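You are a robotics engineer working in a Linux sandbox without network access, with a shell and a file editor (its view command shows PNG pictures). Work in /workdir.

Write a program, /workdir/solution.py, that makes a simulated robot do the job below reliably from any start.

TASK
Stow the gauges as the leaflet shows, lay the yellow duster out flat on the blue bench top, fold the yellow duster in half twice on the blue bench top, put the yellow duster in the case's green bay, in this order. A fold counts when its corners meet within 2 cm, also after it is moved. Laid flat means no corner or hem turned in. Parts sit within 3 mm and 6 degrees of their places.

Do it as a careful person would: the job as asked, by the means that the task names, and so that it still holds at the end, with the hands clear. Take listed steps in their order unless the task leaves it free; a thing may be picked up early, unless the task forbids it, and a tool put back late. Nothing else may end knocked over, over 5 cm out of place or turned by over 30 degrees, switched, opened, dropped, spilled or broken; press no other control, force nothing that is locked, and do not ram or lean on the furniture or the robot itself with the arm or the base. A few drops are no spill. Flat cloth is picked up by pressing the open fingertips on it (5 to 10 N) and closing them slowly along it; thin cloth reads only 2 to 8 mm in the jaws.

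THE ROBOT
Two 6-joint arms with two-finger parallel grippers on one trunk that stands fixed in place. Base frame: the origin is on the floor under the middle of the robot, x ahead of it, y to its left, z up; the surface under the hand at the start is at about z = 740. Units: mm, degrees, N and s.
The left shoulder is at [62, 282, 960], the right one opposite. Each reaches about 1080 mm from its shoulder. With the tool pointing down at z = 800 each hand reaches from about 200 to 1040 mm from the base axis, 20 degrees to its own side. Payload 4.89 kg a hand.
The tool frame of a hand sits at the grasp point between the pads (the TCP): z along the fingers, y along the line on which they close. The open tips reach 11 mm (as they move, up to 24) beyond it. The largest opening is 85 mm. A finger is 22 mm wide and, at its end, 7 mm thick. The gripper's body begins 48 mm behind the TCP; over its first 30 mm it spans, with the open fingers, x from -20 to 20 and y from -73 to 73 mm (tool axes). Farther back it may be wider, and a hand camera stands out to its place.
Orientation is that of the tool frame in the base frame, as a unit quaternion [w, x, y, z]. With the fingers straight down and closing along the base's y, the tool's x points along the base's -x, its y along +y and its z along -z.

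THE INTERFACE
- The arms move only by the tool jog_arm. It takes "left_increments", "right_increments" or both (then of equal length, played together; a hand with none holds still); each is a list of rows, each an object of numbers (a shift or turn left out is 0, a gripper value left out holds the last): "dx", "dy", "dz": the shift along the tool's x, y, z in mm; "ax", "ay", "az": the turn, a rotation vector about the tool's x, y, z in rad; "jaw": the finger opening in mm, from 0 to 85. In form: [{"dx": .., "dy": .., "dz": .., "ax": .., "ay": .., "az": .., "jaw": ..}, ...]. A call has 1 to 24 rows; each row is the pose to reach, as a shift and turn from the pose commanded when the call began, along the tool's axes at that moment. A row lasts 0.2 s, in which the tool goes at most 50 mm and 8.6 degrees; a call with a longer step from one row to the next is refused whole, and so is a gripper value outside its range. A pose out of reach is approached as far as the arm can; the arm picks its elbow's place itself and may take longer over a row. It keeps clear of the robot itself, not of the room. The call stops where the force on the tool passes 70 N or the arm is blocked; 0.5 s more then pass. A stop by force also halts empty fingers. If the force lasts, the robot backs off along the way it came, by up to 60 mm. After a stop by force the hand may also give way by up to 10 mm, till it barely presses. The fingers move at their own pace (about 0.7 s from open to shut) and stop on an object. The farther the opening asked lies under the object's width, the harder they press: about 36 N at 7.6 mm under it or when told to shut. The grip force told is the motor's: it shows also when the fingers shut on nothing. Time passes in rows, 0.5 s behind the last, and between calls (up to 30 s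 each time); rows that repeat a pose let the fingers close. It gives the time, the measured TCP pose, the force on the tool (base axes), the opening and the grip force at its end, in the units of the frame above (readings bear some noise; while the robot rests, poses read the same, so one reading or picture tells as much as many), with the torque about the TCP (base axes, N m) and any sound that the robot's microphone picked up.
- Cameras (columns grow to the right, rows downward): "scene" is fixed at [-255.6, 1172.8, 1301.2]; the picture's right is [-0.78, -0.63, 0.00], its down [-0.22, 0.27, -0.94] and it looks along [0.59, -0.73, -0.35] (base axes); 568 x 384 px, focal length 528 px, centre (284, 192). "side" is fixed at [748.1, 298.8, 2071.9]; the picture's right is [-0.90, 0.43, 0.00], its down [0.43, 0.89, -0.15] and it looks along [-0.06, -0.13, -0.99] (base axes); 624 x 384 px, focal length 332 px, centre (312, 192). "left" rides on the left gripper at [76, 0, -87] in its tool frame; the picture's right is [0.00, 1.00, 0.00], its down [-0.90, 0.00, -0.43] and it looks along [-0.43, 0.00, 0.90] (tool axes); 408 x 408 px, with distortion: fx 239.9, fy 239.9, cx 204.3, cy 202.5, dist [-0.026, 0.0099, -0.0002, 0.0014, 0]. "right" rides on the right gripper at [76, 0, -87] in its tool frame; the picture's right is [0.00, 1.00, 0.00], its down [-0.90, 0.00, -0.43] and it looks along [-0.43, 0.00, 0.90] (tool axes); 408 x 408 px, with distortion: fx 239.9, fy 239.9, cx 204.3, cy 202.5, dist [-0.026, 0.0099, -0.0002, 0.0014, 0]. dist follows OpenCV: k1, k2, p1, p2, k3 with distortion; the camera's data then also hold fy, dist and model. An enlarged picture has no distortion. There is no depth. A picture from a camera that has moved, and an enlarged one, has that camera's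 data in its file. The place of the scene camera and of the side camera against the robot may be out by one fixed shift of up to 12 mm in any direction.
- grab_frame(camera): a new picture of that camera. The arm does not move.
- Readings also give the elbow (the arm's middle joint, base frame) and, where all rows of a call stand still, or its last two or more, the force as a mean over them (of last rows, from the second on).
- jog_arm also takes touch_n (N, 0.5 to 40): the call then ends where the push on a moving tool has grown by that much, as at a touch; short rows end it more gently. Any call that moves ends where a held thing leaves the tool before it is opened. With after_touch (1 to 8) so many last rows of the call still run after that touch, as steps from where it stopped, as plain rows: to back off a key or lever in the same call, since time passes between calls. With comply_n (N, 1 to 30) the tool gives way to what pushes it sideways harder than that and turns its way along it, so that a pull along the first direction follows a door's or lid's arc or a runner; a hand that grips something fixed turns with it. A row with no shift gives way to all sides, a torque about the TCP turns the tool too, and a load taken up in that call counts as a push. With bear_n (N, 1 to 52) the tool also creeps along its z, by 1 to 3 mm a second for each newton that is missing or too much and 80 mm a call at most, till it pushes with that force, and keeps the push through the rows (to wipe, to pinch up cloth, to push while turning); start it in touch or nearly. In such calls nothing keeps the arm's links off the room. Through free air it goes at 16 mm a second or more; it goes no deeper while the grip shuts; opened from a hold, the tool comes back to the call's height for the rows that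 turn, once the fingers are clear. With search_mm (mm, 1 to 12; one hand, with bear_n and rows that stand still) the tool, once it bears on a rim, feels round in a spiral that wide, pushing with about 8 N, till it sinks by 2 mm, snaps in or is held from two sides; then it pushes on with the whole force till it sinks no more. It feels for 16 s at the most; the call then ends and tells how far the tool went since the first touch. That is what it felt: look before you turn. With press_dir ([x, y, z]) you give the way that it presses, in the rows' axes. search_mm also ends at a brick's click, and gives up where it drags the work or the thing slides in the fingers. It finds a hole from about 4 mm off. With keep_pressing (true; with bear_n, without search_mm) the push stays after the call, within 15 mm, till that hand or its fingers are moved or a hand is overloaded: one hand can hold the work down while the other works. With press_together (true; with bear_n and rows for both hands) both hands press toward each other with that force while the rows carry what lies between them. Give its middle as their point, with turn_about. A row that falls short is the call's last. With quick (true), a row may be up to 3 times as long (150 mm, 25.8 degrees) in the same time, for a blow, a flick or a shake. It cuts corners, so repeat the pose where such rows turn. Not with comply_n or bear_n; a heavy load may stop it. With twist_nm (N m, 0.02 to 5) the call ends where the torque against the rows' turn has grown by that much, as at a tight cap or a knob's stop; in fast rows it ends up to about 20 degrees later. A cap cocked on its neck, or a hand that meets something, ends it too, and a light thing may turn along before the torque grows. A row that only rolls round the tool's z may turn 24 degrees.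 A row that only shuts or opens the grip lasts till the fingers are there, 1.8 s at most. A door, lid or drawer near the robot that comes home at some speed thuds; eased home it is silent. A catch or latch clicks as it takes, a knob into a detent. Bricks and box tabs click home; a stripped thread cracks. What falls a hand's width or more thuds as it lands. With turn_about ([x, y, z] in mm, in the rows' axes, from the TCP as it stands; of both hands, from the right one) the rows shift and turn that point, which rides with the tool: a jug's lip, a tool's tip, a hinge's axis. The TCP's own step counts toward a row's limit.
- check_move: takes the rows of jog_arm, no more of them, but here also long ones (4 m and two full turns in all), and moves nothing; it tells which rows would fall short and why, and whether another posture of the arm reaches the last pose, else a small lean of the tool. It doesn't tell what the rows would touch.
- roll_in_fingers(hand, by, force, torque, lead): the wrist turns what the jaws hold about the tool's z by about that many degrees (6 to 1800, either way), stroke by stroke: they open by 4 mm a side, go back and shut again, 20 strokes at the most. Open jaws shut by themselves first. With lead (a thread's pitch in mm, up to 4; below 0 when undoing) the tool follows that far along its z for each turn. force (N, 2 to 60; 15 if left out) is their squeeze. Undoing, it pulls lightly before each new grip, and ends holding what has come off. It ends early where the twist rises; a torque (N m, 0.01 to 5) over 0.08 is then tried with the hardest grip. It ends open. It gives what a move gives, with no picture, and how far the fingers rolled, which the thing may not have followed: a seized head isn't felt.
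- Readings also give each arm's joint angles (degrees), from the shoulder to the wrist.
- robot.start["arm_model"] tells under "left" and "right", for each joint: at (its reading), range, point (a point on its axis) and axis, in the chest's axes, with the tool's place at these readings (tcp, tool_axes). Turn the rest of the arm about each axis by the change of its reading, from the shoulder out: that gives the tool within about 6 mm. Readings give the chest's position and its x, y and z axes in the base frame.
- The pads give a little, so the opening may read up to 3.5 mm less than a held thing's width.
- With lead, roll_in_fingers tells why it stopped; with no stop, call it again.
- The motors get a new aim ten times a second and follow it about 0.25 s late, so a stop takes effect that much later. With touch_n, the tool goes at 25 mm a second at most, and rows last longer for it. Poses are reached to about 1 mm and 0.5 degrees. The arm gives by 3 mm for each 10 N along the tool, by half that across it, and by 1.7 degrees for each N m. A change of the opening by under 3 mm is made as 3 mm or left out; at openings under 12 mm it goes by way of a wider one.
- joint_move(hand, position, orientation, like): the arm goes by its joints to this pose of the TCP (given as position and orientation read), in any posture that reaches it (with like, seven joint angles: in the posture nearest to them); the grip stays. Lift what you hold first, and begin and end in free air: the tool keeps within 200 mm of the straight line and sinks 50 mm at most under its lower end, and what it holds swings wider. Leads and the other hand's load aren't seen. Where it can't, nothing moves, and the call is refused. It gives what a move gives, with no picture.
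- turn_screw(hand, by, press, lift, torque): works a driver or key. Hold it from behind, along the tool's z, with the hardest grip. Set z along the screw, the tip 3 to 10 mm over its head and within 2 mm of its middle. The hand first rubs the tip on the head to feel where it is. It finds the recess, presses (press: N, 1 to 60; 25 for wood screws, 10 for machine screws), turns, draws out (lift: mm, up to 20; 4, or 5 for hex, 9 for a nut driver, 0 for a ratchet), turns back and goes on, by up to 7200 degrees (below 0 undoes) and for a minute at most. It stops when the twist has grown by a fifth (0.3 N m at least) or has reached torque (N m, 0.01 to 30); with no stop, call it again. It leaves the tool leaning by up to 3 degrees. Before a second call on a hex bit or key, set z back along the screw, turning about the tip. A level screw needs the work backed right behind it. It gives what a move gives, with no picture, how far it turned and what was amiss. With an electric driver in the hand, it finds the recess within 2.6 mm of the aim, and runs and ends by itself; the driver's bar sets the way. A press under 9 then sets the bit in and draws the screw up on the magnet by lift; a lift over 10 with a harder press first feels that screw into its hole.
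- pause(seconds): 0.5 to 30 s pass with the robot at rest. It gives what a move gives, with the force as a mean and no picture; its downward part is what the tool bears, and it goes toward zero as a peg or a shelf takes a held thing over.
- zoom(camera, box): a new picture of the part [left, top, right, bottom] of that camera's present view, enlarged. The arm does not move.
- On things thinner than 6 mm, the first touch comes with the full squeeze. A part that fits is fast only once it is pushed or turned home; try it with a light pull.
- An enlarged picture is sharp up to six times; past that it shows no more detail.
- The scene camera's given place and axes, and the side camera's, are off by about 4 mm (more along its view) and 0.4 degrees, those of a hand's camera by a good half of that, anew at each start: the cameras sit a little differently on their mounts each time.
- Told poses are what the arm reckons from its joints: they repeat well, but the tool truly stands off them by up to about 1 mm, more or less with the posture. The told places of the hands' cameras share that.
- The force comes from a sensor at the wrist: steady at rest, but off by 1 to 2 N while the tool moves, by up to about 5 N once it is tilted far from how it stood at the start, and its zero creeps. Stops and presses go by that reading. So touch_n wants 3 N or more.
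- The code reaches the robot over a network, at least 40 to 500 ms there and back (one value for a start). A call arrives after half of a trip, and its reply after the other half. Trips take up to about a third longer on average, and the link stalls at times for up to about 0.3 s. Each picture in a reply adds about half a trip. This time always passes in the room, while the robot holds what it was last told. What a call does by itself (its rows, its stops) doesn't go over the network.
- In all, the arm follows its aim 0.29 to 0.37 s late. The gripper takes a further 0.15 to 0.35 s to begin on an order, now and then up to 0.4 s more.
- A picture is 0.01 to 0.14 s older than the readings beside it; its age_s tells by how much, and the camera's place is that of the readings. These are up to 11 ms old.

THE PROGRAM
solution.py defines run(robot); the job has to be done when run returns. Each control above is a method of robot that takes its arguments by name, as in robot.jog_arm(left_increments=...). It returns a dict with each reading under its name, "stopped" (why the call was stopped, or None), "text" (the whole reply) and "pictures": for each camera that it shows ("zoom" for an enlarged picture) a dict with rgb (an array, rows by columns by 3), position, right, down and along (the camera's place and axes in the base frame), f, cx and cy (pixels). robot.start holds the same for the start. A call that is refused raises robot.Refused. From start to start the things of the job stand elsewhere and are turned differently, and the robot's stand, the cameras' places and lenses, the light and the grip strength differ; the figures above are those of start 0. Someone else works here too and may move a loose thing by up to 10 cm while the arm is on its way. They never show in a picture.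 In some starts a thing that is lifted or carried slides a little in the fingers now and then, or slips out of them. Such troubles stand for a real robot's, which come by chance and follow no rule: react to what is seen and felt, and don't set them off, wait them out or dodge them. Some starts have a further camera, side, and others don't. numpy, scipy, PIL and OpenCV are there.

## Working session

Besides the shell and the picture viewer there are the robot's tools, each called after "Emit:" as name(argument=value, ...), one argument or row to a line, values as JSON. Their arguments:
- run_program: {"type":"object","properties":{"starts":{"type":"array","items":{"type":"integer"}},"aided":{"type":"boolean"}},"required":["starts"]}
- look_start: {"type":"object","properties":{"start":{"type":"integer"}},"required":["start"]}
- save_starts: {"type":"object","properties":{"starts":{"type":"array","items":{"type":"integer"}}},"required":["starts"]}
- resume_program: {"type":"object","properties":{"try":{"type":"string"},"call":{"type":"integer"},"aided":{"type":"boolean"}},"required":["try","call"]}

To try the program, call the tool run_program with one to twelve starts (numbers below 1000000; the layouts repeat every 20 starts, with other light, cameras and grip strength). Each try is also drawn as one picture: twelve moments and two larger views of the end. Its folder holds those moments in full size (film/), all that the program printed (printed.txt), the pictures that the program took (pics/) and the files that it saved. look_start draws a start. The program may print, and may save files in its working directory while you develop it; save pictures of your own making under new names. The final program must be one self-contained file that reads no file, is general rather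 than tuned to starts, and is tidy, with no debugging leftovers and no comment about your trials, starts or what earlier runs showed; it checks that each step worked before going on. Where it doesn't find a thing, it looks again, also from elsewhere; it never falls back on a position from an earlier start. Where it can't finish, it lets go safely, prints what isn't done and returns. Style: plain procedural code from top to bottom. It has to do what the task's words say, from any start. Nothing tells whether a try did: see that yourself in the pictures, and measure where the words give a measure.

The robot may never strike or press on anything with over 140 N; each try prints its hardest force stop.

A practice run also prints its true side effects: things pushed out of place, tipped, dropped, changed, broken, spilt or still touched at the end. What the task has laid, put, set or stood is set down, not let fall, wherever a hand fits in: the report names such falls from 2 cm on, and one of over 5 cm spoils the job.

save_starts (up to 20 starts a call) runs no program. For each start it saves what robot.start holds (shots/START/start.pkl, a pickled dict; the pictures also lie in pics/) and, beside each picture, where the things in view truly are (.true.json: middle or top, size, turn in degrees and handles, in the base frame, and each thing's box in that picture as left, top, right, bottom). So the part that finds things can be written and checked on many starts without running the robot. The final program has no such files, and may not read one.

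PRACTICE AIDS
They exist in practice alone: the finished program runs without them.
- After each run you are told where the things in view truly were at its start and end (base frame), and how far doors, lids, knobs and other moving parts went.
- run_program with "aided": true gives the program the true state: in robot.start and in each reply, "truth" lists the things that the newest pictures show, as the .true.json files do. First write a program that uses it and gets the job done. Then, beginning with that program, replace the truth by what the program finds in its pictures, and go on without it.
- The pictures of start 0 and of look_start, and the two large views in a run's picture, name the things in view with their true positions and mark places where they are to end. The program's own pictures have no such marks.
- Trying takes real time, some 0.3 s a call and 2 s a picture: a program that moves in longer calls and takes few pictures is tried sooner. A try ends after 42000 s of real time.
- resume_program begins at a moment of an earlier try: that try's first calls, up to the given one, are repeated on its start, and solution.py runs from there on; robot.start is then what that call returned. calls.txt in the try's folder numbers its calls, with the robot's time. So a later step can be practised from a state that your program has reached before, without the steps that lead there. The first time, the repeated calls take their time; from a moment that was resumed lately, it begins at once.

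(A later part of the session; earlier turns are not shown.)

Emit:
run_program(
  starts=[336,337,338,339,340,341,342,343,344,345,346,347],
  aided=false,
)

```text
start 336: the program ran to its end; ended at 646 s after 340 calls; force stops 0; side effects: none; picture: runs/075_start336/film.png
truly, at the start (base frame, mm): small setting ring middle [928.0, -263.0, 748.0], turned 113.0 degrees; small master plug middle [897.0, 168.0, 762.0], turned -120.0 degrees; middle setting ring middle [898.0, -391.0, 748.0], turned 115.0 degrees; middle master plug middle [945.0, -72.0, 762.0], turned 143.0 degrees; large setting ring middle [868.0, 10.0, 748.0], turned 60.0 degrees; large master plug middle [643.0, 22.0, 762.0], turned 16.0 degrees; small vee block middle [863.0, 95.0, 755.0], turned 115.0 degrees; small vee block middle [804.0, -13.0, 755.0], turned -78.0 degrees; cylinder square middle [768.0, 58.0, 763.0], turned -20.0 degrees; yellow duster middle [735.0, 399.0, 754.0], its own corners [[778.0, 445.0, 741.0], [819.0, 335.0, 773.0], [696.0, 254.0, 741.0], [628.0, 495.0, 741.0]], 47% lying open; blue bench top top [850.0, 40.0, 740.0], turned -90.0 degrees; case's green bay top [643.0, -170.0, 750.0], turned -90.0 degrees; wooden case middle [715.0, -170.0, 757.0], turned -90.0 degrees
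truly, at the end (base frame, mm): small setting ring middle [767.0, -106.0, 770.0], turned 113.0 degrees; small master plug middle [862.0, -108.0, 772.0], turned -119.0 degrees; middle setting ring middle [767.0, -166.0, 770.0], turned 115.0 degrees; middle master plug middle [862.0, -170.0, 772.0], turned 144.0 degrees; large setting ring middle [767.0, -232.0, 770.0], turned 59.0 degrees; large master plug middle [862.0, -232.0, 772.0], turned 16.0 degrees; small vee block middle [816.0, -204.0, 765.0], turned 90.0 degrees; small vee block middle [816.0, -136.0, 765.0], turned -90.0 degrees; cylinder square middle [816.0, -248.0, 773.0], turned -20.0 degrees; yellow duster middle [644.0, -168.0, 753.0], its own corners [[709.0, -235.0, 754.0], [709.0, -242.0, 752.0], [711.0, -236.0, 751.0], [711.0, -229.0, 756.0]], 28% lying open; blue bench top top [850.0, 40.0, 740.0], turned -90.0 degrees; case's green bay top [644.0, -170.0, 750.0], turned -90.0 degrees
Done: the gauges are stowed, and the duster lies folded in the bay.

start 337: the program ran to its end; ended at 746 s after 375 calls; force stops 1, the hardest at 83 N; side effects: none; picture: runs/075_start337/film.png
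truly, at the start (base frame, mm): small setting ring middle [731.0, -457.0, 748.0], turned 170.0 degrees; small master plug middle [646.0, -308.0, 762.0], turned -168.0 degrees; middle setting ring middle [728.0, -344.0, 748.0], turned 126.0 degrees; middle master plug middle [584.0, 112.0, 762.0], turned 70.0 degrees; large setting ring middle [471.0, -444.0, 748.0], turned -78.0 degrees; large master plug middle [467.0, -18.0, 762.0], turned -22.0 degrees; small vee block middle [614.0, -18.0, 755.0], turned -10.0 degrees; small vee block middle [782.0, -63.0, 755.0], turned 26.0 degrees; cylinder square middle [471.0, 144.0, 763.0], turned -27.0 degrees; yellow duster middle [566.0, 436.0, 755.0], its own corners [[622.0, 476.0, 741.0], [610.0, 362.0, 741.0], [550.0, 306.0, 741.0], [433.0, 508.0, 741.0]], 44% lying open; blue bench top top [700.0, 40.0, 740.0], turned -90.0 degrees; case's green bay top [493.0, -170.0, 750.0], turned -90.0 degrees; wooden case middle [565.0, -170.0, 757.0], turned -90.0 degrees; leaflet middle [929.0, -39.0, 873.0], turned -90.0 degrees
truly, at the end (base frame, mm): small setting ring middle [617.0, -106.0, 770.0], turned 169.0 degrees; small master plug middle [712.0, -108.0, 772.0], turned -161.0 degrees; middle setting ring middle [617.0, -166.0, 770.0], turned 126.0 degrees; middle master plug middle [712.0, -170.0, 772.0], turned 70.0 degrees; large setting ring middle [617.0, -232.0, 770.0], turned -78.0 degrees; large master plug middle [712.0, -232.0, 772.0], turned -21.0 degrees; small vee block middle [666.0, -136.0, 765.0], turned -90.0 degrees; small vee block middle [666.0, -204.0, 765.0], turned 91.0 degrees; cylinder square middle [666.0, -248.0, 773.0], turned -22.0 degrees; yellow duster middle [493.0, -167.0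, 754.0], its own corners [[555.0, -241.0, 752.0], [558.0, -240.0, 751.0], [557.0, -233.0, 755.0], [554.0, -238.0, 754.0]], 27% lying open; blue bench top top [700.0, 40.0, 740.0], turned -90.0 degrees; case's green bay top [494.0, -170.0, 750.0], turned -90.0 degrees; wooden case middle [565.0, -170.0, 757.0], turned -90.0 degrees
Done: the gauges are stowed, and the duster lies folded in the bay.

start 338: the program ran to its end; ended at 738 s after 411 calls; force stops 0; side effects: none; picture: runs/075_start338/film.png
truly, at the start (base frame, mm): small setting ring middle [552.0, -467.0, 748.0], turned -164.0 degrees; small master plug middle [585.0, -41.0, 762.0], turned 93.0 degrees; middle setting ring middle [724.0, -276.0, 748.0], turned -93.0 degrees; middle master plug middle [583.0, 173.0, 762.0], turned -4.0 degrees; large setting ring middle [647.0, -427.0, 748.0], turned 121.0 degrees; large master plug middle [651.0, -121.0, 762.0], turned -162.0 degrees; small vee block middle [441.0, -32.0, 755.0], turned -149.0 degrees; small vee block middle [651.0, 61.0, 755.0], turned 137.0 degrees; cylinder square middle [660.0, -64.0, 763.0], turned 82.0 degrees; yellow duster middle [566.0, 315.0, 760.0], its own corners [[616.0, 362.0, 741.0], [616.0, 251.0, 746.0], [563.0, 182.0, 741.0], [511.0, 384.0, 743.0]], 35% lying open; blue bench top top [650.0, -60.0, 740.0], turned -90.0 degrees; case's green bay top [443.0, -270.0, 750.0], turned -90.0 degrees; wooden case middle [515.0, -270.0, 757.0], turned -90.0 degrees; leaflet middle [869.0, -180.0, 873.0], turned -90.0 degrees
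truly, at the end (base frame, mm): small setting ring middle [566.0, -206.0, 770.0], turned -165.0 degrees; small master plug middle [662.0, -208.0, 772.0], turned 92.0 degrees; middle setting ring middle [566.0, -266.0, 770.0], turned -93.0 degrees; middle master plug middle [661.0, -270.0, 772.0], turned -113.0 degrees; large setting ring middle [566.0, -333.0, 770.0], turned 136.0 degrees; large master plug middle [661.0, -333.0, 772.0], turned -147.0 degrees; small vee block middle [615.0, -236.0, 765.0], turned -90.0 degrees; small vee block middle [616.0, -304.0, 765.0], turned 90.0 degrees; cylinder square middle [615.0, -348.0, 773.0], turned 83.0 degrees; yellow duster middle [442.0, -266.0, 754.0], its own corners [[505.0, -341.0, 755.0], [507.0, -337.0, 751.0], [508.0, -332.0, 757.0], [507.0, -336.0, 756.0]], 27% lying open; blue bench top top [650.0, -60.0, 740.0], turned -90.0 degrees; case's green bay top [443.0, -270.0, 750.0], turned -90.0 degrees; wooden case middle [515.0, -270.0, 757.0], turned -90.0 degrees
Done: the gauges are stowed, and the duster lies folded in the bay.

start 339: the program ran to its end; ended at 658 s after 322 calls; force stops 0; side effects: none; picture: runs/075_start339/film.png
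truly, at the start (base frame, mm): small setting ring middle [824.0, -180.0, 748.0], turned 61.0 degrees; small master plug middle [831.0, 23.0, 762.0], turned 83.0 degrees; middle setting ring middle [713.0, -311.0, 748.0], turned 80.0 degrees; middle master plug middle [611.0, 40.0, 762.0], turned 52.0 degrees; large setting ring middle [806.0, -449.0, 748.0], turned 100.0 degrees; large master plug middle [557.0, 88.0, 762.0], turned 71.0 degrees; small vee block middle [796.0, 99.0, 755.0], turned 41.0 degrees; small vee block middle [625.0, -27.0, 755.0], turned -47.0 degrees; cylinder square middle [692.0, 230.0, 763.0], turned 65.0 degrees; yellow duster middle [647.0, 409.0, 754.0], its own corners [[676.0, 456.0, 741.0], [760.0, 397.0, 772.0], [623.0, 262.0, 741.0], [580.0, 473.0, 741.0]], 38% lying open; blue bench top top [750.0, 40.0, 740.0], turned -90.0 degrees; case's green bay top [543.0, -170.0, 750.0], turned -90.0 degrees; wooden case middle [615.0, -170.0, 757.0], turned -90.0 degrees
truly, at the end (base frame, mm): small setting ring middle [667.0, -106.0, 770.0], turned 61.0 degrees; small master plug middle [762.0, -108.0, 772.0], turned 83.0 degrees; middle setting ring middle [667.0, -166.0, 770.0], turned 140.0 degrees; middle master plug middle [762.0, -170.0, 772.0], turned 52.0 degrees; large setting ring middle [667.0, -232.0, 770.0], turned 99.0 degrees; large master plug middle [762.0, -232.0, 772.0], turned 71.0 degrees; small vee block middle [716.0, -204.0, 765.0], turned 90.0 degrees; small vee block middle [716.0, -136.0, 765.0], turned -90.0 degrees; cylinder square middle [716.0, -248.0, 773.0], turned 65.0 degrees; yellow duster middle [544.0, -164.0, 754.0], its own corners [[608.0, -239.0, 756.0], [611.0, -234.0, 751.0], [609.0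, -227.0, 757.0], [607.0, -231.0, 756.0]], 27% lying open; blue bench top top [750.0, 40.0, 740.0], turned -90.0 degrees; case's green bay top [544.0, -170.0, 750.0], turned -90.0 degrees; wooden case middle [615.0, -170.0, 757.0], turned -90.0 degrees
Done: the gauges are stowed, and the duster lies folded in the bay.

start 340: the program ran to its end; ended at 582 s after 331 calls; force stops 0; side effects: none; picture: runs/075_start340/film.png
truly, at the start (base frame, mm): small setting ring middle [951.0, -281.0, 748.0], turned 18.0 degrees; small master plug middle [671.0, 99.0, 762.0], turned -42.0 degrees; middle setting ring middle [690.0, -266.0, 748.0], turned 68.0 degrees; middle master plug middle [533.0, 42.0, 762.0], turned -50.0 degrees; large setting ring middle [712.0, -359.0, 748.0], turned -179.0 degrees; large master plug middle [598.0, 218.0, 762.0], turned -51.0 degrees; small vee block middle [839.0, 69.0, 755.0], turned -6.0 degrees; small vee block middle [755.0, 74.0, 755.0], turned 121.0 degrees; cylinder square middle [672.0, 142.0, 763.0], turned 0.0 degrees; yellow duster middle [698.0, 438.0, 754.0], its own corners [[749.0, 485.0, 742.0], [801.0, 394.0, 763.0], [651.0, 297.0, 741.0], [611.0, 515.0, 741.0]], 42% lying open; blue bench top top [800.0, 90.0, 740.0], turned -90.0 degrees; case's green bay top [593.0, -120.0, 750.0], turned -90.0 degrees; wooden case middle [665.0, -120.0, 757.0], turned -90.0 degrees
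truly, at the end (base frame, mm): small setting ring middle [717.0, -56.0, 770.0], turned -11.0 degrees; small master plug middle [812.0, -58.0, 772.0], turned 48.0 degrees; middle setting ring middle [717.0, -116.0, 770.0], turned 99.0 degrees; middle master plug middle [812.0, -120.0, 772.0], turned -50.0 degrees; large setting ring middle [717.0, -182.0, 770.0], turned -179.0 degrees; large master plug middle [812.0, -182.0, 772.0], turned -51.0 degrees; small vee block middle [766.0, -86.0, 765.0], turned -90.0 degrees; small vee block middle [766.0, -154.0, 765.0], turned 90.0 degrees; cylinder square middle [766.0, -198.0, 773.0], turned 0.0 degrees; yellow duster middle [593.0, -115.0, 754.0], its own corners [[652.0, -190.0, 753.0], [660.0, -183.0, 753.0], [661.0, -184.0, 751.0], [657.0, -179.0, 756.0]], 27% lying open; blue bench top top [800.0, 90.0, 740.0], turned -90.0 degrees; case's green bay top [593.0, -120.0, 750.0], turned -90.0 degrees
Done: the gauges are stowed, and the duster lies folded in the bay.

start 341: the program ran to its end; ended at 744 s after 367 calls; force stops 0; side effects: none; picture: runs/075_start341/film.png
truly, at the start (base frame, mm): small setting ring middle [655.0, -383.0, 748.0], turned -154.0 degrees; small master plug middle [743.0, 149.0, 762.0], turned 161.0 degrees; middle setting ring middle [679.0, -455.0, 748.0], turned -64.0 degrees; middle master plug middle [913.0, 96.0, 762.0], turned 76.0 degrees; large setting ring middle [489.0, -413.0, 748.0], turned -6.0 degrees; large master plug middle [811.0, 34.0, 762.0], turned 84.0 degrees; small vee block middle [533.0, -46.0, 755.0], turned 147.0 degrees; small vee block middle [760.0, 55.0, 755.0], turned 105.0 degrees; cylinder square middle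 [567.0, 4.0, 763.0], turned -180.0 degrees; yellow duster middle [581.0, 346.0, 760.0], its own corners [[599.0, 399.0, 742.0], [627.0, 311.0, 749.0], [590.0, 206.0, 741.0], [548.0, 397.0, 741.0]], 32% lying open; blue bench top top [750.0, -10.0, 740.0], turned -90.0 degrees; case's green bay top [544.0, -220.0, 750.0], turned -90.0 degrees; wooden case middle [615.0, -220.0, 757.0], turned -90.0 degrees; leaflet middle [971.0, -160.0, 873.0], turned -92.0 degrees
truly, at the end (base frame, mm): small setting ring middle [667.0, -156.0, 770.0], turned -154.0 degrees; small master plug middle [762.0, -159.0, 772.0], turned 160.0 degrees; middle setting ring middle [667.0, -216.0, 770.0], turned -34.0 degrees; middle master plug middle [763.0, -220.0, 772.0], turned 95.0 degrees; large setting ring middle [668.0, -282.0, 770.0], turned -6.0 degrees; large master plug middle [763.0, -283.0, 772.0], turned 84.0 degrees; small vee block middle [717.0, -186.0, 765.0], turned 90.0 degrees; small vee block middle [717.0, -255.0, 765.0], turned 90.0 degrees; cylinder square middle [716.0, -299.0, 773.0], turned 151.0 degrees; yellow duster middle [545.0, -217.0, 754.0], its own corners [[609.0, -286.0, 751.0], [611.0, -281.0, 756.0], [610.0, -288.0, 754.0], [607.0, -289.0, 752.0]], 27% lying open; blue bench top top [750.0, -10.0, 740.0], turned -90.0 degrees; case's green bay top [544.0, -220.0, 750.0], turned -90.0 degrees; wooden case middle [615.0, -220.0, 757.0], turned -90.0 degrees
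Done: the gauges are stowed, and the duster lies folded in the bay.

start 342: the program ran to its end; ended at 550 s after 287 calls; force stops 0; side effects: none; picture: runs/075_start342/film.png
truly, at the start (base frame, mm): small setting ring middle [357.0, -470.0, 748.0], turned 126.0 degrees; small master plug middle [652.0, -37.0, 762.0], turned -32.0 degrees; middle setting ring middle [678.0, -417.0, 748.0], turned -143.0 degrees; middle master plug middle [782.0, 44.0, 762.0], turned 101.0 degrees; large setting ring middle [460.0, -417.0, 748.0], turned -4.0 degrees; large master plug middle [658.0, 90.0, 762.0], turned -133.0 degrees; small vee block middle [746.0, -65.0, 755.0], turned -91.0 degrees; small vee block middle [555.0, -51.0, 755.0], turned 112.0 degrees; cylinder square middle [485.0, -97.0, 763.0], turned 71.0 degrees; yellow duster middle [455.0, 289.0, 756.0], its own corners [[487.0, 356.0, 741.0], [539.0, 242.0, 749.0], [470.0, 154.0, 741.0], [343.0, 365.0, 741.0]], 42% lying open; blue bench top top [650.0, -60.0, 740.0], turned -90.0 degrees; case's green bay top [444.0, -270.0, 750.0], turned -90.0 degrees; wooden case middle [515.0, -270.0, 757.0], turned -90.0 degrees; leaflet middle [882.0, -285.0, 873.0], turned -89.0 degrees
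truly, at the end (base frame, mm): small setting ring middle [568.0, -206.0, 770.0], turned 125.0 degrees; small master plug middle [663.0, -208.0, 772.0], turned -24.0 degrees; middle setting ring middle [567.0, -266.0, 770.0], turned -113.0 degrees; middle master plug middle [662.0, -270.0, 772.0], turned 101.0 degrees; large setting ring middle [567.0, -332.0, 770.0], turned 56.0 degrees; large master plug middle [663.0, -332.0, 772.0], turned -133.0 degrees; small vee block middle [616.0, -236.0, 765.0], turned -90.0 degrees; small vee block middle [617.0, -304.0, 765.0], turned 90.0 degrees; cylinder square middle [616.0, -348.0, 773.0], turned 71.0 degrees; yellow duster middle [445.0, -266.0, 754.0], its own corners [[508.0, -344.0, 752.0], [508.0, -332.0, 751.0], [510.0, -333.0, 755.0], [511.0, -329.0, 754.0]], 27% lying open; blue bench top top [650.0, -60.0, 740.0], turned -90.0 degrees; case's green bay top [444.0, -270.0, 750.0], turned -90.0 degrees; wooden case middle [515.0, -270.0, 757.0], turned -90.0 degrees
Done: the gauges are stowed, and the duster lies folded in the bay.

start 343: the program ran to its end; ended at 872 s after 439 calls; force stops 0; side effects: none; picture: runs/075_start343/film.png
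truly, at the start (base frame, mm): small setting ring middle [886.0, -508.0, 748.0], turned -129.0 degrees; small master plug middle [924.0, 7.0, 762.0], turned 84.0 degrees; middle setting ring middle [767.0, -399.0, 748.0], turned 41.0 degrees; middle master plug middle [755.0, -51.0, 762.0], turned -165.0 degrees; large setting ring middle [917.0, -386.0, 748.0], turned -139.0 degrees; large master plug middle [585.0, 101.0, 762.0], turned 139.0 degrees; small vee block middle [878.0, 87.0, 755.0], turned 28.0 degrees; small vee block middle [847.0, 3.0, 755.0], turned 30.0 degrees; cylinder square middle [652.0, -16.0, 763.0], turned 32.0 degrees; yellow duster middle [685.0, 361.0, 757.0], its own corners [[695.0, 430.0, 741.0], [768.0, 355.0, 751.0], [741.0, 236.0, 741.0], [610.0, 389.0, 741.0]], 34% lying open; blue bench top top [850.0, -10.0, 740.0], turned -90.0 degrees; case's green bay top [656.0, -227.0, 750.0], turned -90.0 degrees; wooden case middle [728.0, -226.0, 757.0], turned -90.0 degrees
truly, at the end (base frame, mm): small setting ring middle [779.0, -162.0, 770.0], turned -125.0 degrees; middle setting ring middle [780.0, -222.0, 770.0], turned 37.0 degrees; middle master plug middle [875.0, -225.0, 772.0], turned -164.0 degrees; large setting ring middle [781.0, -288.0, 770.0], turned -139.0 degrees; large master plug middle [876.0, -287.0, 772.0], turned 139.0 degrees; small vee block middle [830.0, -259.0, 765.0], turned -90.0 degrees; small vee block middle [828.0, -191.0, 765.0], turned -89.0 degrees; cylinder square middle [830.0, -303.0, 773.0], turned 31.0 degrees; yellow duster middle [657.0, -225.0, 754.0], its own corners [[721.0, -298.0, 754.0], [721.0, -294.0, 753.0], [722.0, -297.0, 751.0], [723.0, -286.0, 756.0]], 27% lying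 open; blue bench top top [850.0, -10.0, 740.0], turned -90.0 degrees; case's green bay top [657.0, -227.0, 750.0], turned -90.0 degrees
Done: the gauges are stowed, and the duster lies folded in the bay.

start 344: the program ran to its end; ended at 786 s after 389 calls; force stops 0; side effects: none; picture: runs/075_start344/film.png
truly, at the start (base frame, mm): small setting ring middle [580.0, -391.0, 748.0], turned 80.0 degrees; small master plug middle [671.0, 78.0, 762.0], turned -5.0 degrees; middle setting ring middle [750.0, -312.0, 748.0], turned -102.0 degrees; middle master plug middle [713.0, 3.0, 762.0], turned 23.0 degrees; large setting ring middle [733.0, -388.0, 748.0], turned -25.0 degrees; large master plug middle [804.0, 79.0, 762.0], turned -121.0 degrees; small vee block middle [648.0, 4.0, 755.0], turned 168.0 degrees; small vee block middle [584.0, 21.0, 755.0], turned -154.0 degrees; cylinder square middle [830.0, -87.0, 763.0], turned -147.0 degrees; yellow duster middle [634.0, 384.0, 757.0], its own corners [[671.0, 438.0, 743.0], [717.0, 382.0, 761.0], [628.0, 259.0, 741.0], [541.0, 448.0, 741.0]], 38% lying open; blue bench top top [800.0, 40.0, 740.0], turned -90.0 degrees; case's green bay top [554.0, -160.0, 750.0], turned -88.0 degrees; wooden case middle [625.0, -157.0, 757.0], turned -88.0 degrees
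truly, at the end (base frame, mm): small setting ring middle [675.0, -91.0, 770.0], turned 79.0 degrees; small master plug middle [770.0, -89.0, 772.0], turned -4.0 degrees; middle setting ring middle [677.0, -150.0, 770.0], turned -86.0 degrees; middle master plug middle [772.0, -151.0, 772.0], turned 24.0 degrees; large setting ring middle [680.0, -217.0, 770.0], turned -56.0 degrees; large master plug middle [774.0, -213.0, 772.0], turned -177.0 degrees; small vee block middle [725.0, -118.0, 765.0], turned 92.0 degrees; small vee block middle [728.0, -187.0, 765.0], turned -88.0 degrees; cylinder square middle [730.0, -231.0, 773.0], turned -148.0 degrees; yellow duster middle [556.0, -152.0, 754.0], its own corners [[623.0, -219.0, 752.0], [625.0, -215.0, 751.0], [622.0, -221.0, 753.0], [620.0, -223.0, 752.0]], 27% lying open; blue bench top top [800.0, 40.0, 740.0], turned -90.0 degrees; case's green bay top [554.0, -160.0, 750.0], turned -88.0 degrees
Done: the gauges are stowed, and the duster lies folded in the bay.

start 345: the program ran to its end; ended at 658 s after 367 calls; force stops 0; side effects: none; picture: runs/075_start345/film.png
truly, at the start (base frame, mm): small setting ring middle [612.0, -496.0, 748.0], turned 178.0 degrees; small master plug middle [646.0, -29.0, 762.0], turned -142.0 degrees; middle setting ring middle [712.0, -432.0, 748.0], turned -172.0 degrees; middle master plug middle [758.0, -10.0, 762.0], turned -21.0 degrees; large setting ring middle [953.0, -418.0, 748.0], turned 62.0 degrees; large master plug middle [558.0, -118.0, 762.0], turned -87.0 degrees; small vee block middle [832.0, 42.0, 755.0], turned 144.0 degrees; small vee block middle [666.0, -135.0, 755.0], turned 162.0 degrees; cylinder square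 middle [799.0, -21.0, 763.0], turned 84.0 degrees; yellow duster middle [695.0, 292.0, 754.0], its own corners [[732.0, 368.0, 741.0], [775.0, 257.0, 757.0], [696.0, 136.0, 741.0], [574.0, 354.0, 741.0]], 44% lying open; blue bench top top [800.0, -60.0, 740.0], turned -90.0 degrees; case's green bay top [593.0, -270.0, 750.0], turned -90.0 degrees; wooden case middle [665.0, -270.0, 757.0], turned -90.0 degrees
truly, at the end (base frame, mm): small setting ring middle [717.0, -206.0, 770.0], turned 178.0 degrees; small master plug middle [812.0, -208.0, 772.0], turned -142.0 degrees; middle setting ring middle [717.0, -266.0, 770.0], turned -171.0 degrees; middle master plug middle [812.0, -270.0, 772.0], turned -21.0 degrees; large setting ring middle [717.0, -332.0, 770.0], turned 62.0 degrees; large master plug middle [812.0, -332.0, 772.0], turned -87.0 degrees; small vee block middle [766.0, -304.0, 765.0], turned 90.0 degrees; small vee block middle [766.0, -236.0, 765.0], turned 89.0 degrees; cylinder square middle [766.0, -348.0, 773.0], turned 84.0 degrees; yellow duster middle [593.0, -268.0, 754.0], its own corners [[660.0, -332.0, 757.0], [657.0, -342.0, 754.0], [657.0, -337.0, 752.0], [659.0, -336.0, 751.0]], 27% lying open; blue bench top top [800.0, -60.0, 740.0], turned -90.0 degrees; case's green bay top [593.0, -270.0, 750.0], turned -90.0 degrees; wooden case middle [665.0, -270.0, 757.0], turned -90.0 degrees
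Done: the gauges are stowed, and the duster lies folded in the bay.

start 346: the program ran to its end; ended at 502 s after 277 calls; force stops 0; side effects: none; picture: runs/075_start346/film.png
truly, at the start (base frame, mm): small setting ring middle [756.0, -338.0, 748.0], turned -141.0 degrees; small master plug middle [690.0, 47.0, 762.0], turned 13.0 degrees; middle setting ring middle [591.0, -418.0, 748.0], turned -70.0 degrees; middle master plug middle [766.0, 48.0, 762.0], turned 90.0 degrees; large setting ring middle [851.0, -337.0, 748.0], turned -168.0 degrees; large master plug middle [568.0, 29.0, 762.0], turned -10.0 degrees; small vee block middle [626.0, 14.0, 755.0], turned 18.0 degrees; small vee block middle [656.0, 128.0, 755.0], turned -72.0 degrees; cylinder square middle [688.0, 181.0, 763.0], turned 135.0 degrees; yellow duster middle [630.0, 411.0, 754.0], its own corners [[686.0, 475.0, 741.0], [710.0, 356.0, 746.0], [607.0, 268.0, 741.0], [510.0, 503.0, 741.0]], 45% lying open; blue bench top top [750.0, 40.0, 740.0], turned -90.0 degrees; case's green bay top [570.0, -160.0, 750.0], turned -88.0 degrees; wooden case middle [641.0, -157.0, 757.0], turned -88.0 degrees
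truly, at the end (base frame, mm): small setting ring middle [690.0, -91.0, 770.0], turned -142.0 degrees; small master plug middle [785.0, -89.0, 772.0], turned 13.0 degrees; middle setting ring middle [693.0, -151.0, 770.0], turned -70.0 degrees; middle master plug middle [788.0, -151.0, 772.0], turned 90.0 degrees; large setting ring middle [696.0, -217.0, 770.0], turned -168.0 degrees; large master plug middle [791.0, -213.0, 772.0], turned -10.0 degrees; small vee block middle [740.0, -119.0, 765.0], turned 92.0 degrees; small vee block middle [744.0, -187.0, 765.0], turned -87.0 degrees; cylinder square middle [745.0, -231.0, 773.0], turned 105.0 degrees; yellow duster middle [573.0, -157.0, 754.0], its own corners [[637.0, -227.0, 753.0], [635.0, -227.0, 752.0], [638.0, -222.0, 751.0], [636.0, -225.0, 758.0]], 26% lying open; blue bench top top [750.0, 40.0, 740.0], turned -90.0 degrees; case's green bay top [570.0, -160.0, 750.0], turned -88.0 degrees
Done: the gauges are stowed, and the duster lies folded in the bay.

start 347: the program ran to its end; ended at 687 s after 349 calls; force stops 0; side effects: none; picture: runs/075_start347/film.png
truly, at the start (base frame, mm): small setting ring middle [747.0, -319.0, 748.0], turned -34.0 degrees; small master plug middle [623.0, 27.0, 762.0], turned 44.0 degrees; middle setting ring middle [523.0, -291.0, 748.0], turned 146.0 degrees; middle master plug middle [775.0, -108.0, 762.0], turned 130.0 degrees; large setting ring middle [755.0, -400.0, 748.0], turned 124.0 degrees; large master plug middle [577.0, 229.0, 762.0], turned 86.0 degrees; small vee block middle [460.0, 34.0, 755.0], turned 128.0 degrees; small vee block middle [664.0, 265.0, 755.0], turned -129.0 degrees; cylinder square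 middle [640.0, 184.0, 763.0], turned -170.0 degrees; yellow duster middle [537.0, 424.0, 759.0], its own corners [[580.0, 470.0, 741.0], [623.0, 381.0, 753.0], [520.0, 304.0, 741.0], [494.0, 476.0, 741.0]], 33% lying open; blue bench top top [700.0, 90.0, 740.0], turned -90.0 degrees; case's green bay top [493.0, -120.0, 750.0], turned -90.0 degrees; wooden case middle [565.0, -120.0, 757.0], turned -90.0 degrees; leaflet middle [913.0, -78.0, 873.0], turned -92.0 degrees
truly, at the end (base frame, mm): small setting ring middle [617.0, -56.0, 770.0], turned -33.0 degrees; small master plug middle [712.0, -58.0, 772.0], turned 44.0 degrees; middle setting ring middle [617.0, -116.0, 770.0], turned 147.0 degrees; middle master plug middle [712.0, -120.0, 772.0], turned 131.0 degrees; large setting ring middle [617.0, -182.0, 770.0], turned 149.0 degrees; large master plug middle [712.0, -182.0, 772.0], turned 86.0 degrees; small vee block middle [666.0, -86.0, 765.0], turned 89.0 degrees; small vee block middle [666.0, -154.0, 765.0], turned 90.0 degrees; cylinder square middle [666.0, -198.0, 773.0], turned -173.0 degrees; yellow duster middle [494.0, -112.0, 754.0], its own corners [[558.0, -183.0, 752.0], [560.0, -172.0, 751.0], [560.0, -184.0, 755.0], [558.0, -184.0, 754.0]], 27% lying open; blue bench top top [700.0, 90.0, 740.0], turned -90.0 degrees; case's green bay top [494.0, -120.0, 750.0], turned -90.0 degrees
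truly, parts that move: bar lathe emergency stop switch slides from 0 (shut) to 12 (open) mm: 0 at the start, 0 to 0 on the way, 0 at the end
Done: the gauges are stowed, and the duster lies folded in the bay.
```

```bash
cd /workdir; python3 dev/t27.py 075; ls runs/075_start343 runs/075_start343/film; cat dev/brief.py | head -60; grep -n -i "force\|stop" runs/075_start337/calls.txt | head -20
```

```text
336 1 cccihihhcihhcrhihhciwrhihhcihhciihhcihihhcihhcihhcc..FFSSPcPP
337 1 cccihhcihhcihhciiiriiwihiwiiiriihhciwiiiiiiriihhcihhcihhcihhcihhcc....F.FSSPcPP
338 2 cccihiwiiiriihhcihhcihhchciwihhciihhciiiiwiwrwiwrwihhcihhcihhcihhcc..FFF.FFSSPcPP
339 1 cccihhcihhcihihhciwihihhcihihhcihhcihhcihhcihhcc....FSSPcPP
340 1 cccihhcihhciiihhchcihhcihhciwihihhcihhcihihhchcihhcc...FSSPcPP
341 1 cccihihhchcrhiihhciwihhcihhcihhcihhcihhcihhcihhcc.......FSSPcPP
342 1 cccihhcihhcihhcihhcihhcihhcihhcihihhcihhcc....FSSPcPP
343 1 cccihhcrhihhcihhcrhihhcihihhcihhcihihhcihhcihhcc..............FSSPcPP
344 2 cccihihiwihhcihhciiiriihhcihiiiriihihhcihhcihhcihhcihhcihhcc...FSSPcPP
345 1 cccihhcihhcihhciwiwihihhchcihhcihhchcihhcihhcihhcihihhcc..FFFSSPcPP
346 1 cccihhcihhcihhciwhhhcihhcihhcihhcihhcihhcc..FSSPcPP
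347 1 cccihhcihhcihhchciwhhihihhcihhcihhcihhcihhcihhcc.....FFSSPcPPP
runs/075_start343:
calls.txt
film
film.png
pics
printed.txt
solution.py

runs/075_start343/film:
00_0s.png
01_38s.png
02_65s.png
03_103s.png
04_147s.png
05_214s.png
06_267s.png
07_369s.png
08_511s.png
09_672s.png
10_749s.png
11_872s.png
import sys,re,glob
for d in sorted(glob.glob(f'runs/{sys.argv[1]}_start*')):
    out=[]
    for l in open(d+'/log.txt'):
        m=re.match(r'\[(\d+) (\d+)s\] +(.*)',l)
        if not m: continue
        n,t,x=m.groups(); w=x.split()
        if w[0]=='duster':
            s=re.search(r'share ([\d.]+) (\w+) (\d) ?(FLAT)?',x)
            if s.group(2)=='whole': out.append(s.group(1)[1:]+('F' if s.group(4) else ''))
        elif w[0] in('comb','pull','square','shake'): out.append(w[0][0].upper() if w[0]!='shake' else 'SHAKE')
        elif w[0]=='LOST': out.append(f'lost({w[1][0]}{w[2][0]})')
        elif w[0]=='fallen': out.append(f'fallen({w[3]})')
        elif w[0]=='jut': out.append('j')
        elif w[0]=='CYCLE': out.append(f'\n   [{n}]')
        elif w[0]=='holding': 
            if min(map(float,w[1:]))<2.0 or max(map(float,w[1:]))>5: out.append('h'+'/'.join(w[1:]))
        elif w[0] in('SHAKE','PACKET','STUCK','GRIP','ENTRY','CARRY','GLIDE','END','pinched','in') : out.append(f'[{n}]'+re.sub(r' +',' ',x)[:70])
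        elif w[0]=='survey': out.append('survey')
    print(d[5:],t+'s',' '.join(out))
```

View /workdir/runs/075_start343/film.png

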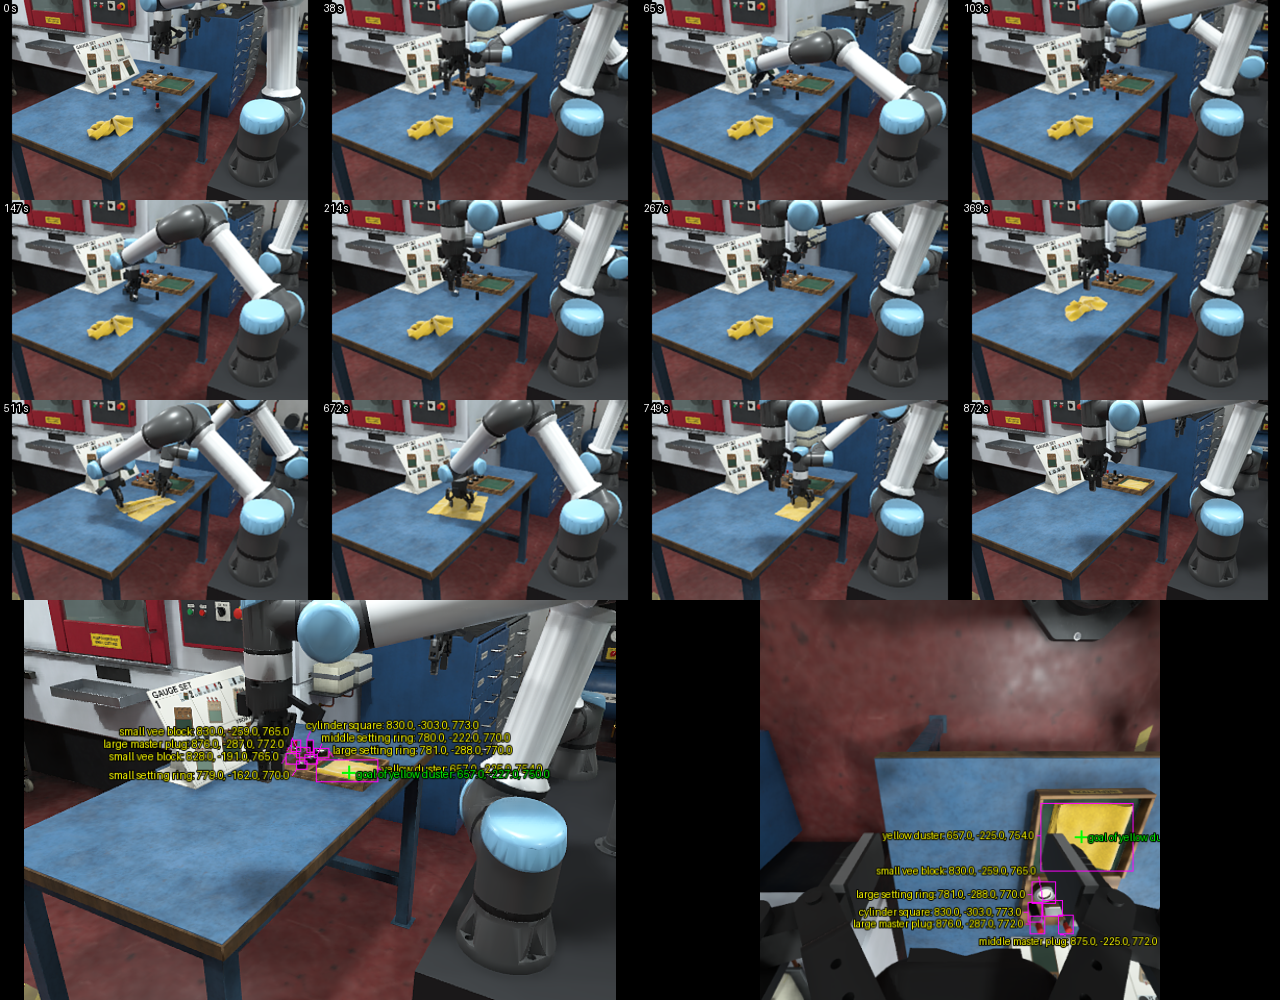

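```bash
cd /workdir; cat dev/t27.py; ls runs/075_start343/pics | tail -30; head -5 runs/075_start337/calls.txt; cat runs/075_start337/calls.txt | awk '{print $3}' | sort | uniq -c
```

```text
import sys,glob,re; sys.path.insert(0,'dev')
from util import *
exec(open('solution.py').read())
rows=[]
for run in sorted(glob.glob(f'runs/{sys.argv[1]}_start*')):
    fs=sorted(glob.glob(run+'/pics/*_zoom.png'),key=lambda f:int(f.split('/')[-1].split('_')[0]))
    seq='';tiles={};cloth=[]
    for f in fs:
        p=load(f); h=p['position'][2]-740; 
        if h>285:
            c=(p['position']+p['along']*(h-3)/-p['along'][2])[:2]
            d=read_duster(SimpleNamespace(front=0.,case=np.array([0,-3000.,0])),p,c,743.)
            if d is not None and d.whole:
                k='F' if lies_flat(d) or (len(d.corners)==4 and d.share>.94) else 'S' if lies_folded(d,1,.5) else 'P' if .22<d.share<.33 and d.sides[0]<172 else '.'
                seq+=k; r=int(d.sides[0]*.7); c=np.round(cell_of(d.grid,d.centre)).astype(int)
                im=from_above(p,d.grid,743.)[0][max(c[0]-r,0):c[0]+r,max(c[1]-r,0):c[1]+r][::-1,::-1,::-1]
                im=cv2.resize(im,(108,108),interpolation=cv2.INTER_AREA)
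                if k=='F': tiles={'F':im}
                elif k!='.': tiles.setdefault(k,im); tiles['B']=im
        elif abs(h-227)<2.5:
            r=204*(h-20)/-p['along'][2]/p['f']; seq+='i' if 70<r<100 else 'w' if r>=100 else 'r'
        else: seq+='h' if p['f']>490 and h<235 else 'c'
    print(run[-3:],len(glob.glob(run+'/pics/*_left.png'))//6,seq)
    col=np.vstack([tiles.get(k,np.zeros((108,108,3),np.uint8)) for k in 'FSPB']); cv2.putText(col,run[-3:],(2,10),0,.4,(255,255,255),1); rows.append(col)
cv2.imwrite('v/a.png',np.hstack(rows))
352_zoom.json
352_zoom.png
369_zoom.json
369_zoom.png
379_zoom.json
379_zoom.png
387_zoom.json
387_zoom.png
397_zoom.json
397_zoom.png
405_zoom.json
405_zoom.png
419_zoom.json
419_zoom.png
426_left.json
426_left.png
427_right.json
427_right.png
435_zoom.json
435_zoom.png
449_zoom.json
449_zoom.png
462_zoom.json
462_zoom.png
464_zoom.json
464_zoom.png
478_zoom.json
478_zoom.png
490_zoom.json
490_zoom.png
1 0.1 s grab_frame
2 0.3 s grab_frame
3 1.8 s jog_arm
4 5.0 s jog_arm
5 5.2 s grab_frame
    375 s
```

View /workdir/v/a.png

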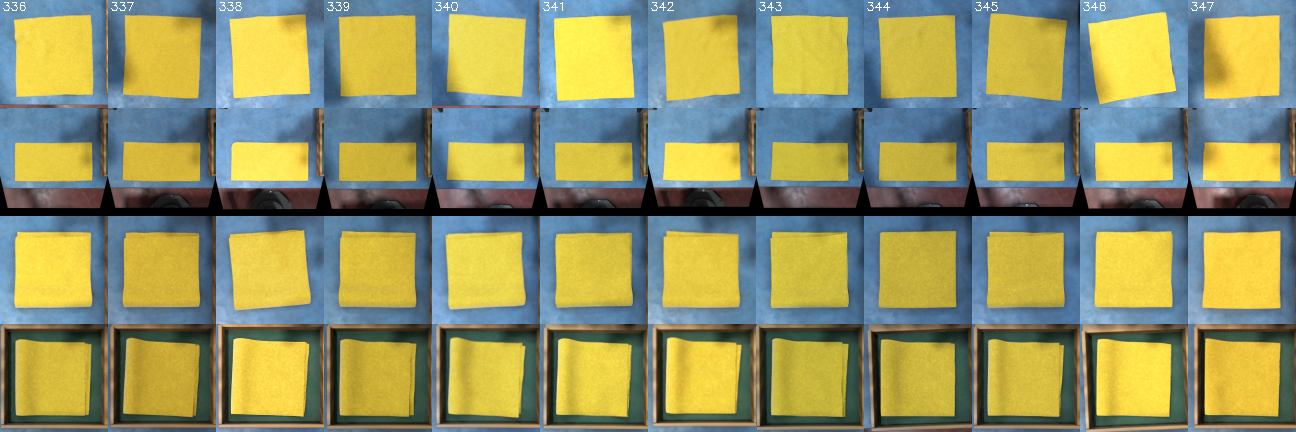

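```bash
cd /workdir; python3 - <<'E'
import cv2,numpy as np
a=cv2.imread('runs/075_start343/pics/464_zoom.png'); print(a.shape)
cv2.imwrite('v/b.png',cv2.resize(a,None,fx=1.5,fy=1.5))
C={336:[[709,-235,754],[709,-242,752],[711,-236,751],[711,-229,756]],
337:[[555,-241,752],[558,-240,751],[557,-233,755],[554,-238,754]],
338:[[505,-341,755],[507,-337,751],[508,-332,757],[507,-336,756]],
339:[[608,-239,756],[611,-234,751],[609,-227,757],[607,-231,756]],
340:[[652,-190,753],[660,-183,753],[661,-184,751],[657,-179,756]],
341:[[609,-286,751],[611,-281,756],[610,-288,754],[607,-289,752]],
342:[[508,-344,752],[508,-332,751],[510,-333,755],[511,-329,754]],
343:[[721,-298,754],[721,-294,753],[722,-297,751],[723,-286,756]],
344:[[623,-219,752],[625,-215,751],[622,-221,753],[620,-223,752]],
345:[[660,-332,757],[657,-342,754],[657,-337,752],[659,-336,751]],
346:[[637,-227,753],[635,-227,752],[638,-222,751],[636,-225,758]],
347:[[558,-183,752],[560,-172,751],[560,-184,755],[558,-184,754]]}
for k,c in C.items():
    c=np.array(c,float); print(k,round(np.linalg.norm(c[:,None]-c,axis=2).max(),1),end='; ')
E
echo; cat runs/075_start337/calls.txt | sed -n 1,375p | awk '{printf "%s:%s:%s ", $1,$2,substr($4,1,1); for(i=5;i<=NF;i++) printf "%s_",$i}' | fold -w 200 | head -30; ls runs/075_start337/pics | grep png | tr '\n' ' '
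```

```text
(408, 408, 3)
336 13.7; 337 8.8; 338 9.7; 339 12.1; 340 12.4; 341 9.8; 342 15.4; 343 12.3; 344 9.5; 345 10.9; 346 7.9; 347 12.6; 
1:0.1:g 2:0.3:g 3:1.8:j 4:5.0:j 5:5.2:g 6:5.5:g 7:8.0:j 8:8.1:g 9:8.4:g 10:10.2:j 11:10.3:g 12:10.6:g 13:13.2:j 14:13.4:g 15:13.6:g 16:16.2:j 17:16.3:g 18:16.6:g 19:18.4:j 20:18.6:g 21:18.8:g 22:24.9:
j 23:28.9:j 24:29.1:z 25:32.3:j 26:32.4:z 27:35.6:j 28:36.0:z 29:39.4:j 30:39.6:z 31:41.7:j 32:43.7:j 33:45.0:j 34:45.2:z 35:46.7:j 36:49.3:j 37:49.5:z 38:49.7:z 39:51.2:j 40:52.4:j 41:53.6:j 42:54.8:
j 43:57.9:j 44:59.8:j 45:60.9:j 46:63.5:j 47:63.7:z 48:65.8:j 49:67.8:j 50:69.2:j 51:69.4:z 52:70.8:j 53:73.6:j 54:73.8:z 55:74.0:z 56:75.7:j 57:78.8:j 58:81.2:j 59:82.4:j 60:84.8:j 61:85.0:z 62:86.5:
j 63:88.5:j 64:90.1:j 65:90.2:z 66:91.9:j 67:94.1:j 68:94.3:z 69:94.5:z 70:96.2:j 71:97.4:j 72:100.6:j 73:102.8:j 74:104.0:j 75:105.3:j 76:109.3:j 77:111.5:j 78:111.6:z 79:113.2:j 80:113.4:z 81:115.7:
j 82:115.8:z 83:118.4:j 84:118.5:z 85:120.2:j 86:120.4:z 87:133.5:j 88:133.7:z 89:133.9:z 90:136.6:j 91:140.7:j 92:140.9:z 93:143.3:j 94:145.5:j 95:146.9:j 96:147.1:z 97:148.6:j 98:150.8:j 99:152.1:j 
100:153.9:j 101:154.1:z 102:154.3:z 103:155.6:j 104:155.8:z 105:157.3:j 106:157.5:z 107:158.9:j 108:159.1:z 109:160.9:j 110:161.1:z 111:162.8:j 112:163.0:z 113:182.6:c 114:184.3:j 115:188.6:j 116:189.
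6:j 117:190.8:j 118:192.8:j 119:193.0:z 120:195.3:j 121:197.7:j 122:199.1:j 123:199.2:z 124:200.7:j 125:203.3:j 126:203.4:z 127:203.7:z 128:205.3:j 129:208.6:j 130:210.3:j 131:211.7:j 132:215.5:j 133:
215.6:z 134:215.9:z 135:217.0:j 136:217.1:z 137:219.7:j 138:219.9:z 139:222.4:j 140:222.6:z 141:226.2:j 142:226.4:z 143:228.2:j 144:228.3:z 145:229.8:j 146:229.9:z 147:231.6:j 148:231.8:z 149:233.4:j 
150:233.6:z 151:253.2:c 152:255.0:j 153:259.6:j 154:261.1:j 155:262.9:j 156:265.2:j 157:266.4:j 158:269.2:j 159:271.1:j 160:272.5:j 161:274.7:j 162:274.9:z 163:277.3:j 164:279.4:j 165:281.0:j 166:281.
2:z 167:282.7:j 168:285.4:j 169:285.6:z 170:285.8:z 171:287.5:j 172:290.9:j 173:293.1:j 174:294.3:j 175:296.6:j 176:296.8:z 177:299.0:j 178:301.4:j 179:302.8:j 180:303.0:z 181:304.4:j 182:307.2:j 183:
307.4:z 184:307.7:z 185:309.3:j 186:310.5:j 187:311.7:j 188:312.9:j 189:316.2:j 190:318.4:j 191:319.8:j 192:323.6:j 193:323.8:z 194:326.1:j 195:329.1:j 196:331.3:j 197:331.5:z 198:333.0:j 199:336.0:j 
200:336.2:z 201:336.5:z 202:338.6:j 203:339.8:j 204:340.9:j 205:342.1:j 206:345.3:j 207:347.5:j 208:348.9:j 209:351.9:j 210:352.0:z 211:353.8:j 212:356.8:j 213:358.8:j 214:358.9:z 215:360.4:j 216:363.
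2:j 217:363.4:z 218:363.6:z 219:365.7:j 220:368.9:j 221:371.3:j 222:372.7:j 223:374.7:j 224:374.9:z 225:376.7:j 226:379.6:j 227:381.7:j 228:381.9:z 229:383.4:j 230:385.4:j 231:385.5:z 232:385.8:z 233:
387.9:j 234:391.0:j 235:392.8:j 236:394.2:j 237:396.0:j 238:396.1:z 239:399.6:j 240:402.2:j 241:402.4:z 242:408.4:j 243:409.6:j 244:411.1:j 245:416.7:j 246:419.7:j 247:421.1:j 248:423.6:j 249:424.8:j 
250:428.1:j 251:432.5:j 252:432.7:z 253:437.1:j 254:439.2:j 255:439.4:z 256:442.4:j 257:443.7:j 258:446.4:j 259:447.9:j 260:452.3:j 261:453.9:j 262:455.0:j 263:458.2:j 264:463.4:j 265:463.6:z 266:469.
2:j 267:471.0:j 268:472.6:j 269:474.7:j 270:476.1:j 271:477.3:j 272:481.4:j 273:486.3:j 274:486.5:z 275:489.3:j 276:490.7:j 277:493.4:j 278:494.9:j 279:500.5:j 280:501.5:j 281:504.4:j 282:507.8:j 283:
509.4:j 284:514.9:j 285:517.1:j 286:517.3:z 287:521.1:j 288:522.5:j 289:525.2:j 290:526.8:j 291:530.2:j 292:531.7:j 293:534.3:j 294:534.5:z 295:537.3:j 296:538.7:j 297:541.4:j 298:542.9:j 299:544.7:j 
300:547.7:j 301:551.5:j 302:553.1:j 303:555.8:j 304:556.0:z 305:560.6:j 306:562.0:j 307:563.9:j 308:575.7:j 309:577.7:j 310:577.9:g 311:578.1:g 312:583.8:j 313:589.4:j 314:591.7:j 315:594.7:j 316:596.
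3:j 317:599.9:j 318:603.7:j 319:603.8:z 320:607.6:j 321:609.0:j 322:611.7:j 323:613.3:j 324:614.9:j 325:616.4:j 326:618.0:j 327:619.6:j 328:621.1:j 329:623.3:j 330:626.9:j 331:629.1:j 332:630.6:j 333:
632.6:j 334:632.8:z 335:638.2:j 336:642.6:j 337:648.0:j 338:649.7:j 339:655.3:j 340:657.3:j 341:659.9:j 342:662.9:j 343:664.6:j 344:668.4:j 345:672.0:j 346:672.1:z 347:674.5:j 348:674.7:z 349:680.4:j 
350:681.4:j 351:682.8:j 352:685.3:j 353:686.9:j 354:688.5:j 355:690.7:j 356:696.4:j 357:697.6:j 358:700.6:j 359:702.2:j 360:704.1:j 361:704.3:z 362:709.5:j 363:713.9:j 364:719.0:j 365:720.8:j 366:726.
0:j 367:731.6:j 368:732.8:j 369:735.1:j 370:737.7:j 371:739.1:j 372:741.0:j 373:741.2:z 374:742.6:p 375:745.6:j 000_left.png 000_right.png 000_scene.png 000_side.png 001_left.png 002_right.png 006_left.png 007_right.png 009_left.png 010_right.png 013_left.png 014_right.png 016_left.png 017_right.png 020_left.png 021_right.png 023_left.png 024_right.png 028_zoom.png 031_zoom.png 033_zoom.png 036_zoom.png 041_zoom.png 044_zoom.png 045_zoom.png 057_zoom.png 062_zoom.png 065_zoom.png 066_zoom.png 074_zoom.png 079_zoom.png 083_zoom.png 084_zoom.png 096_zoom.png 098_zoom.png 101_zoom.png 103_zoom.png 105_zoom.png 108_zoom.png 109_zoom.png 113_zoom.png 117_zoom.png 123_zoom.png 124_zoom.png 126_zoom.png 129_zoom.png 131_zoom.png 133_zoom.png 135_zoom.png 144_zoom.png 148_zoom.png 152_zoom.png 153_zoom.png 160_zoom.png 161_zoom.png 163_zoom.png 165_zoom.png 167_zoom.png 169_zoom.png 172_zoom.png 174_zoom.png 176_zoom.png 178_zoom.png 192_zoom.png 196_zoom.png 200_zoom.png 201_zoom.png 207_zoom.png 212_zoom.png 215_zoom.png 216_zoom.png 226_zoom.png 230_zoom.png 234_zoom.png 235_zoom.png 244_zoom.png 249_zoom.png 252_zoom.png 253_zoom.png 260_zoom.png 264_zoom.png 267_zoom.png 268_zoom.png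 275_zoom.png 278_zoom.png 290_zoom.png 294_zoom.png 305_zoom.png 314_zoom.png 328_zoom.png 336_zoom.png 347_zoom.png 354_left.png 355_right.png 363_zoom.png 379_zoom.png 392_zoom.png 394_zoom.png 408_zoom.png 421_zoom.png 
```

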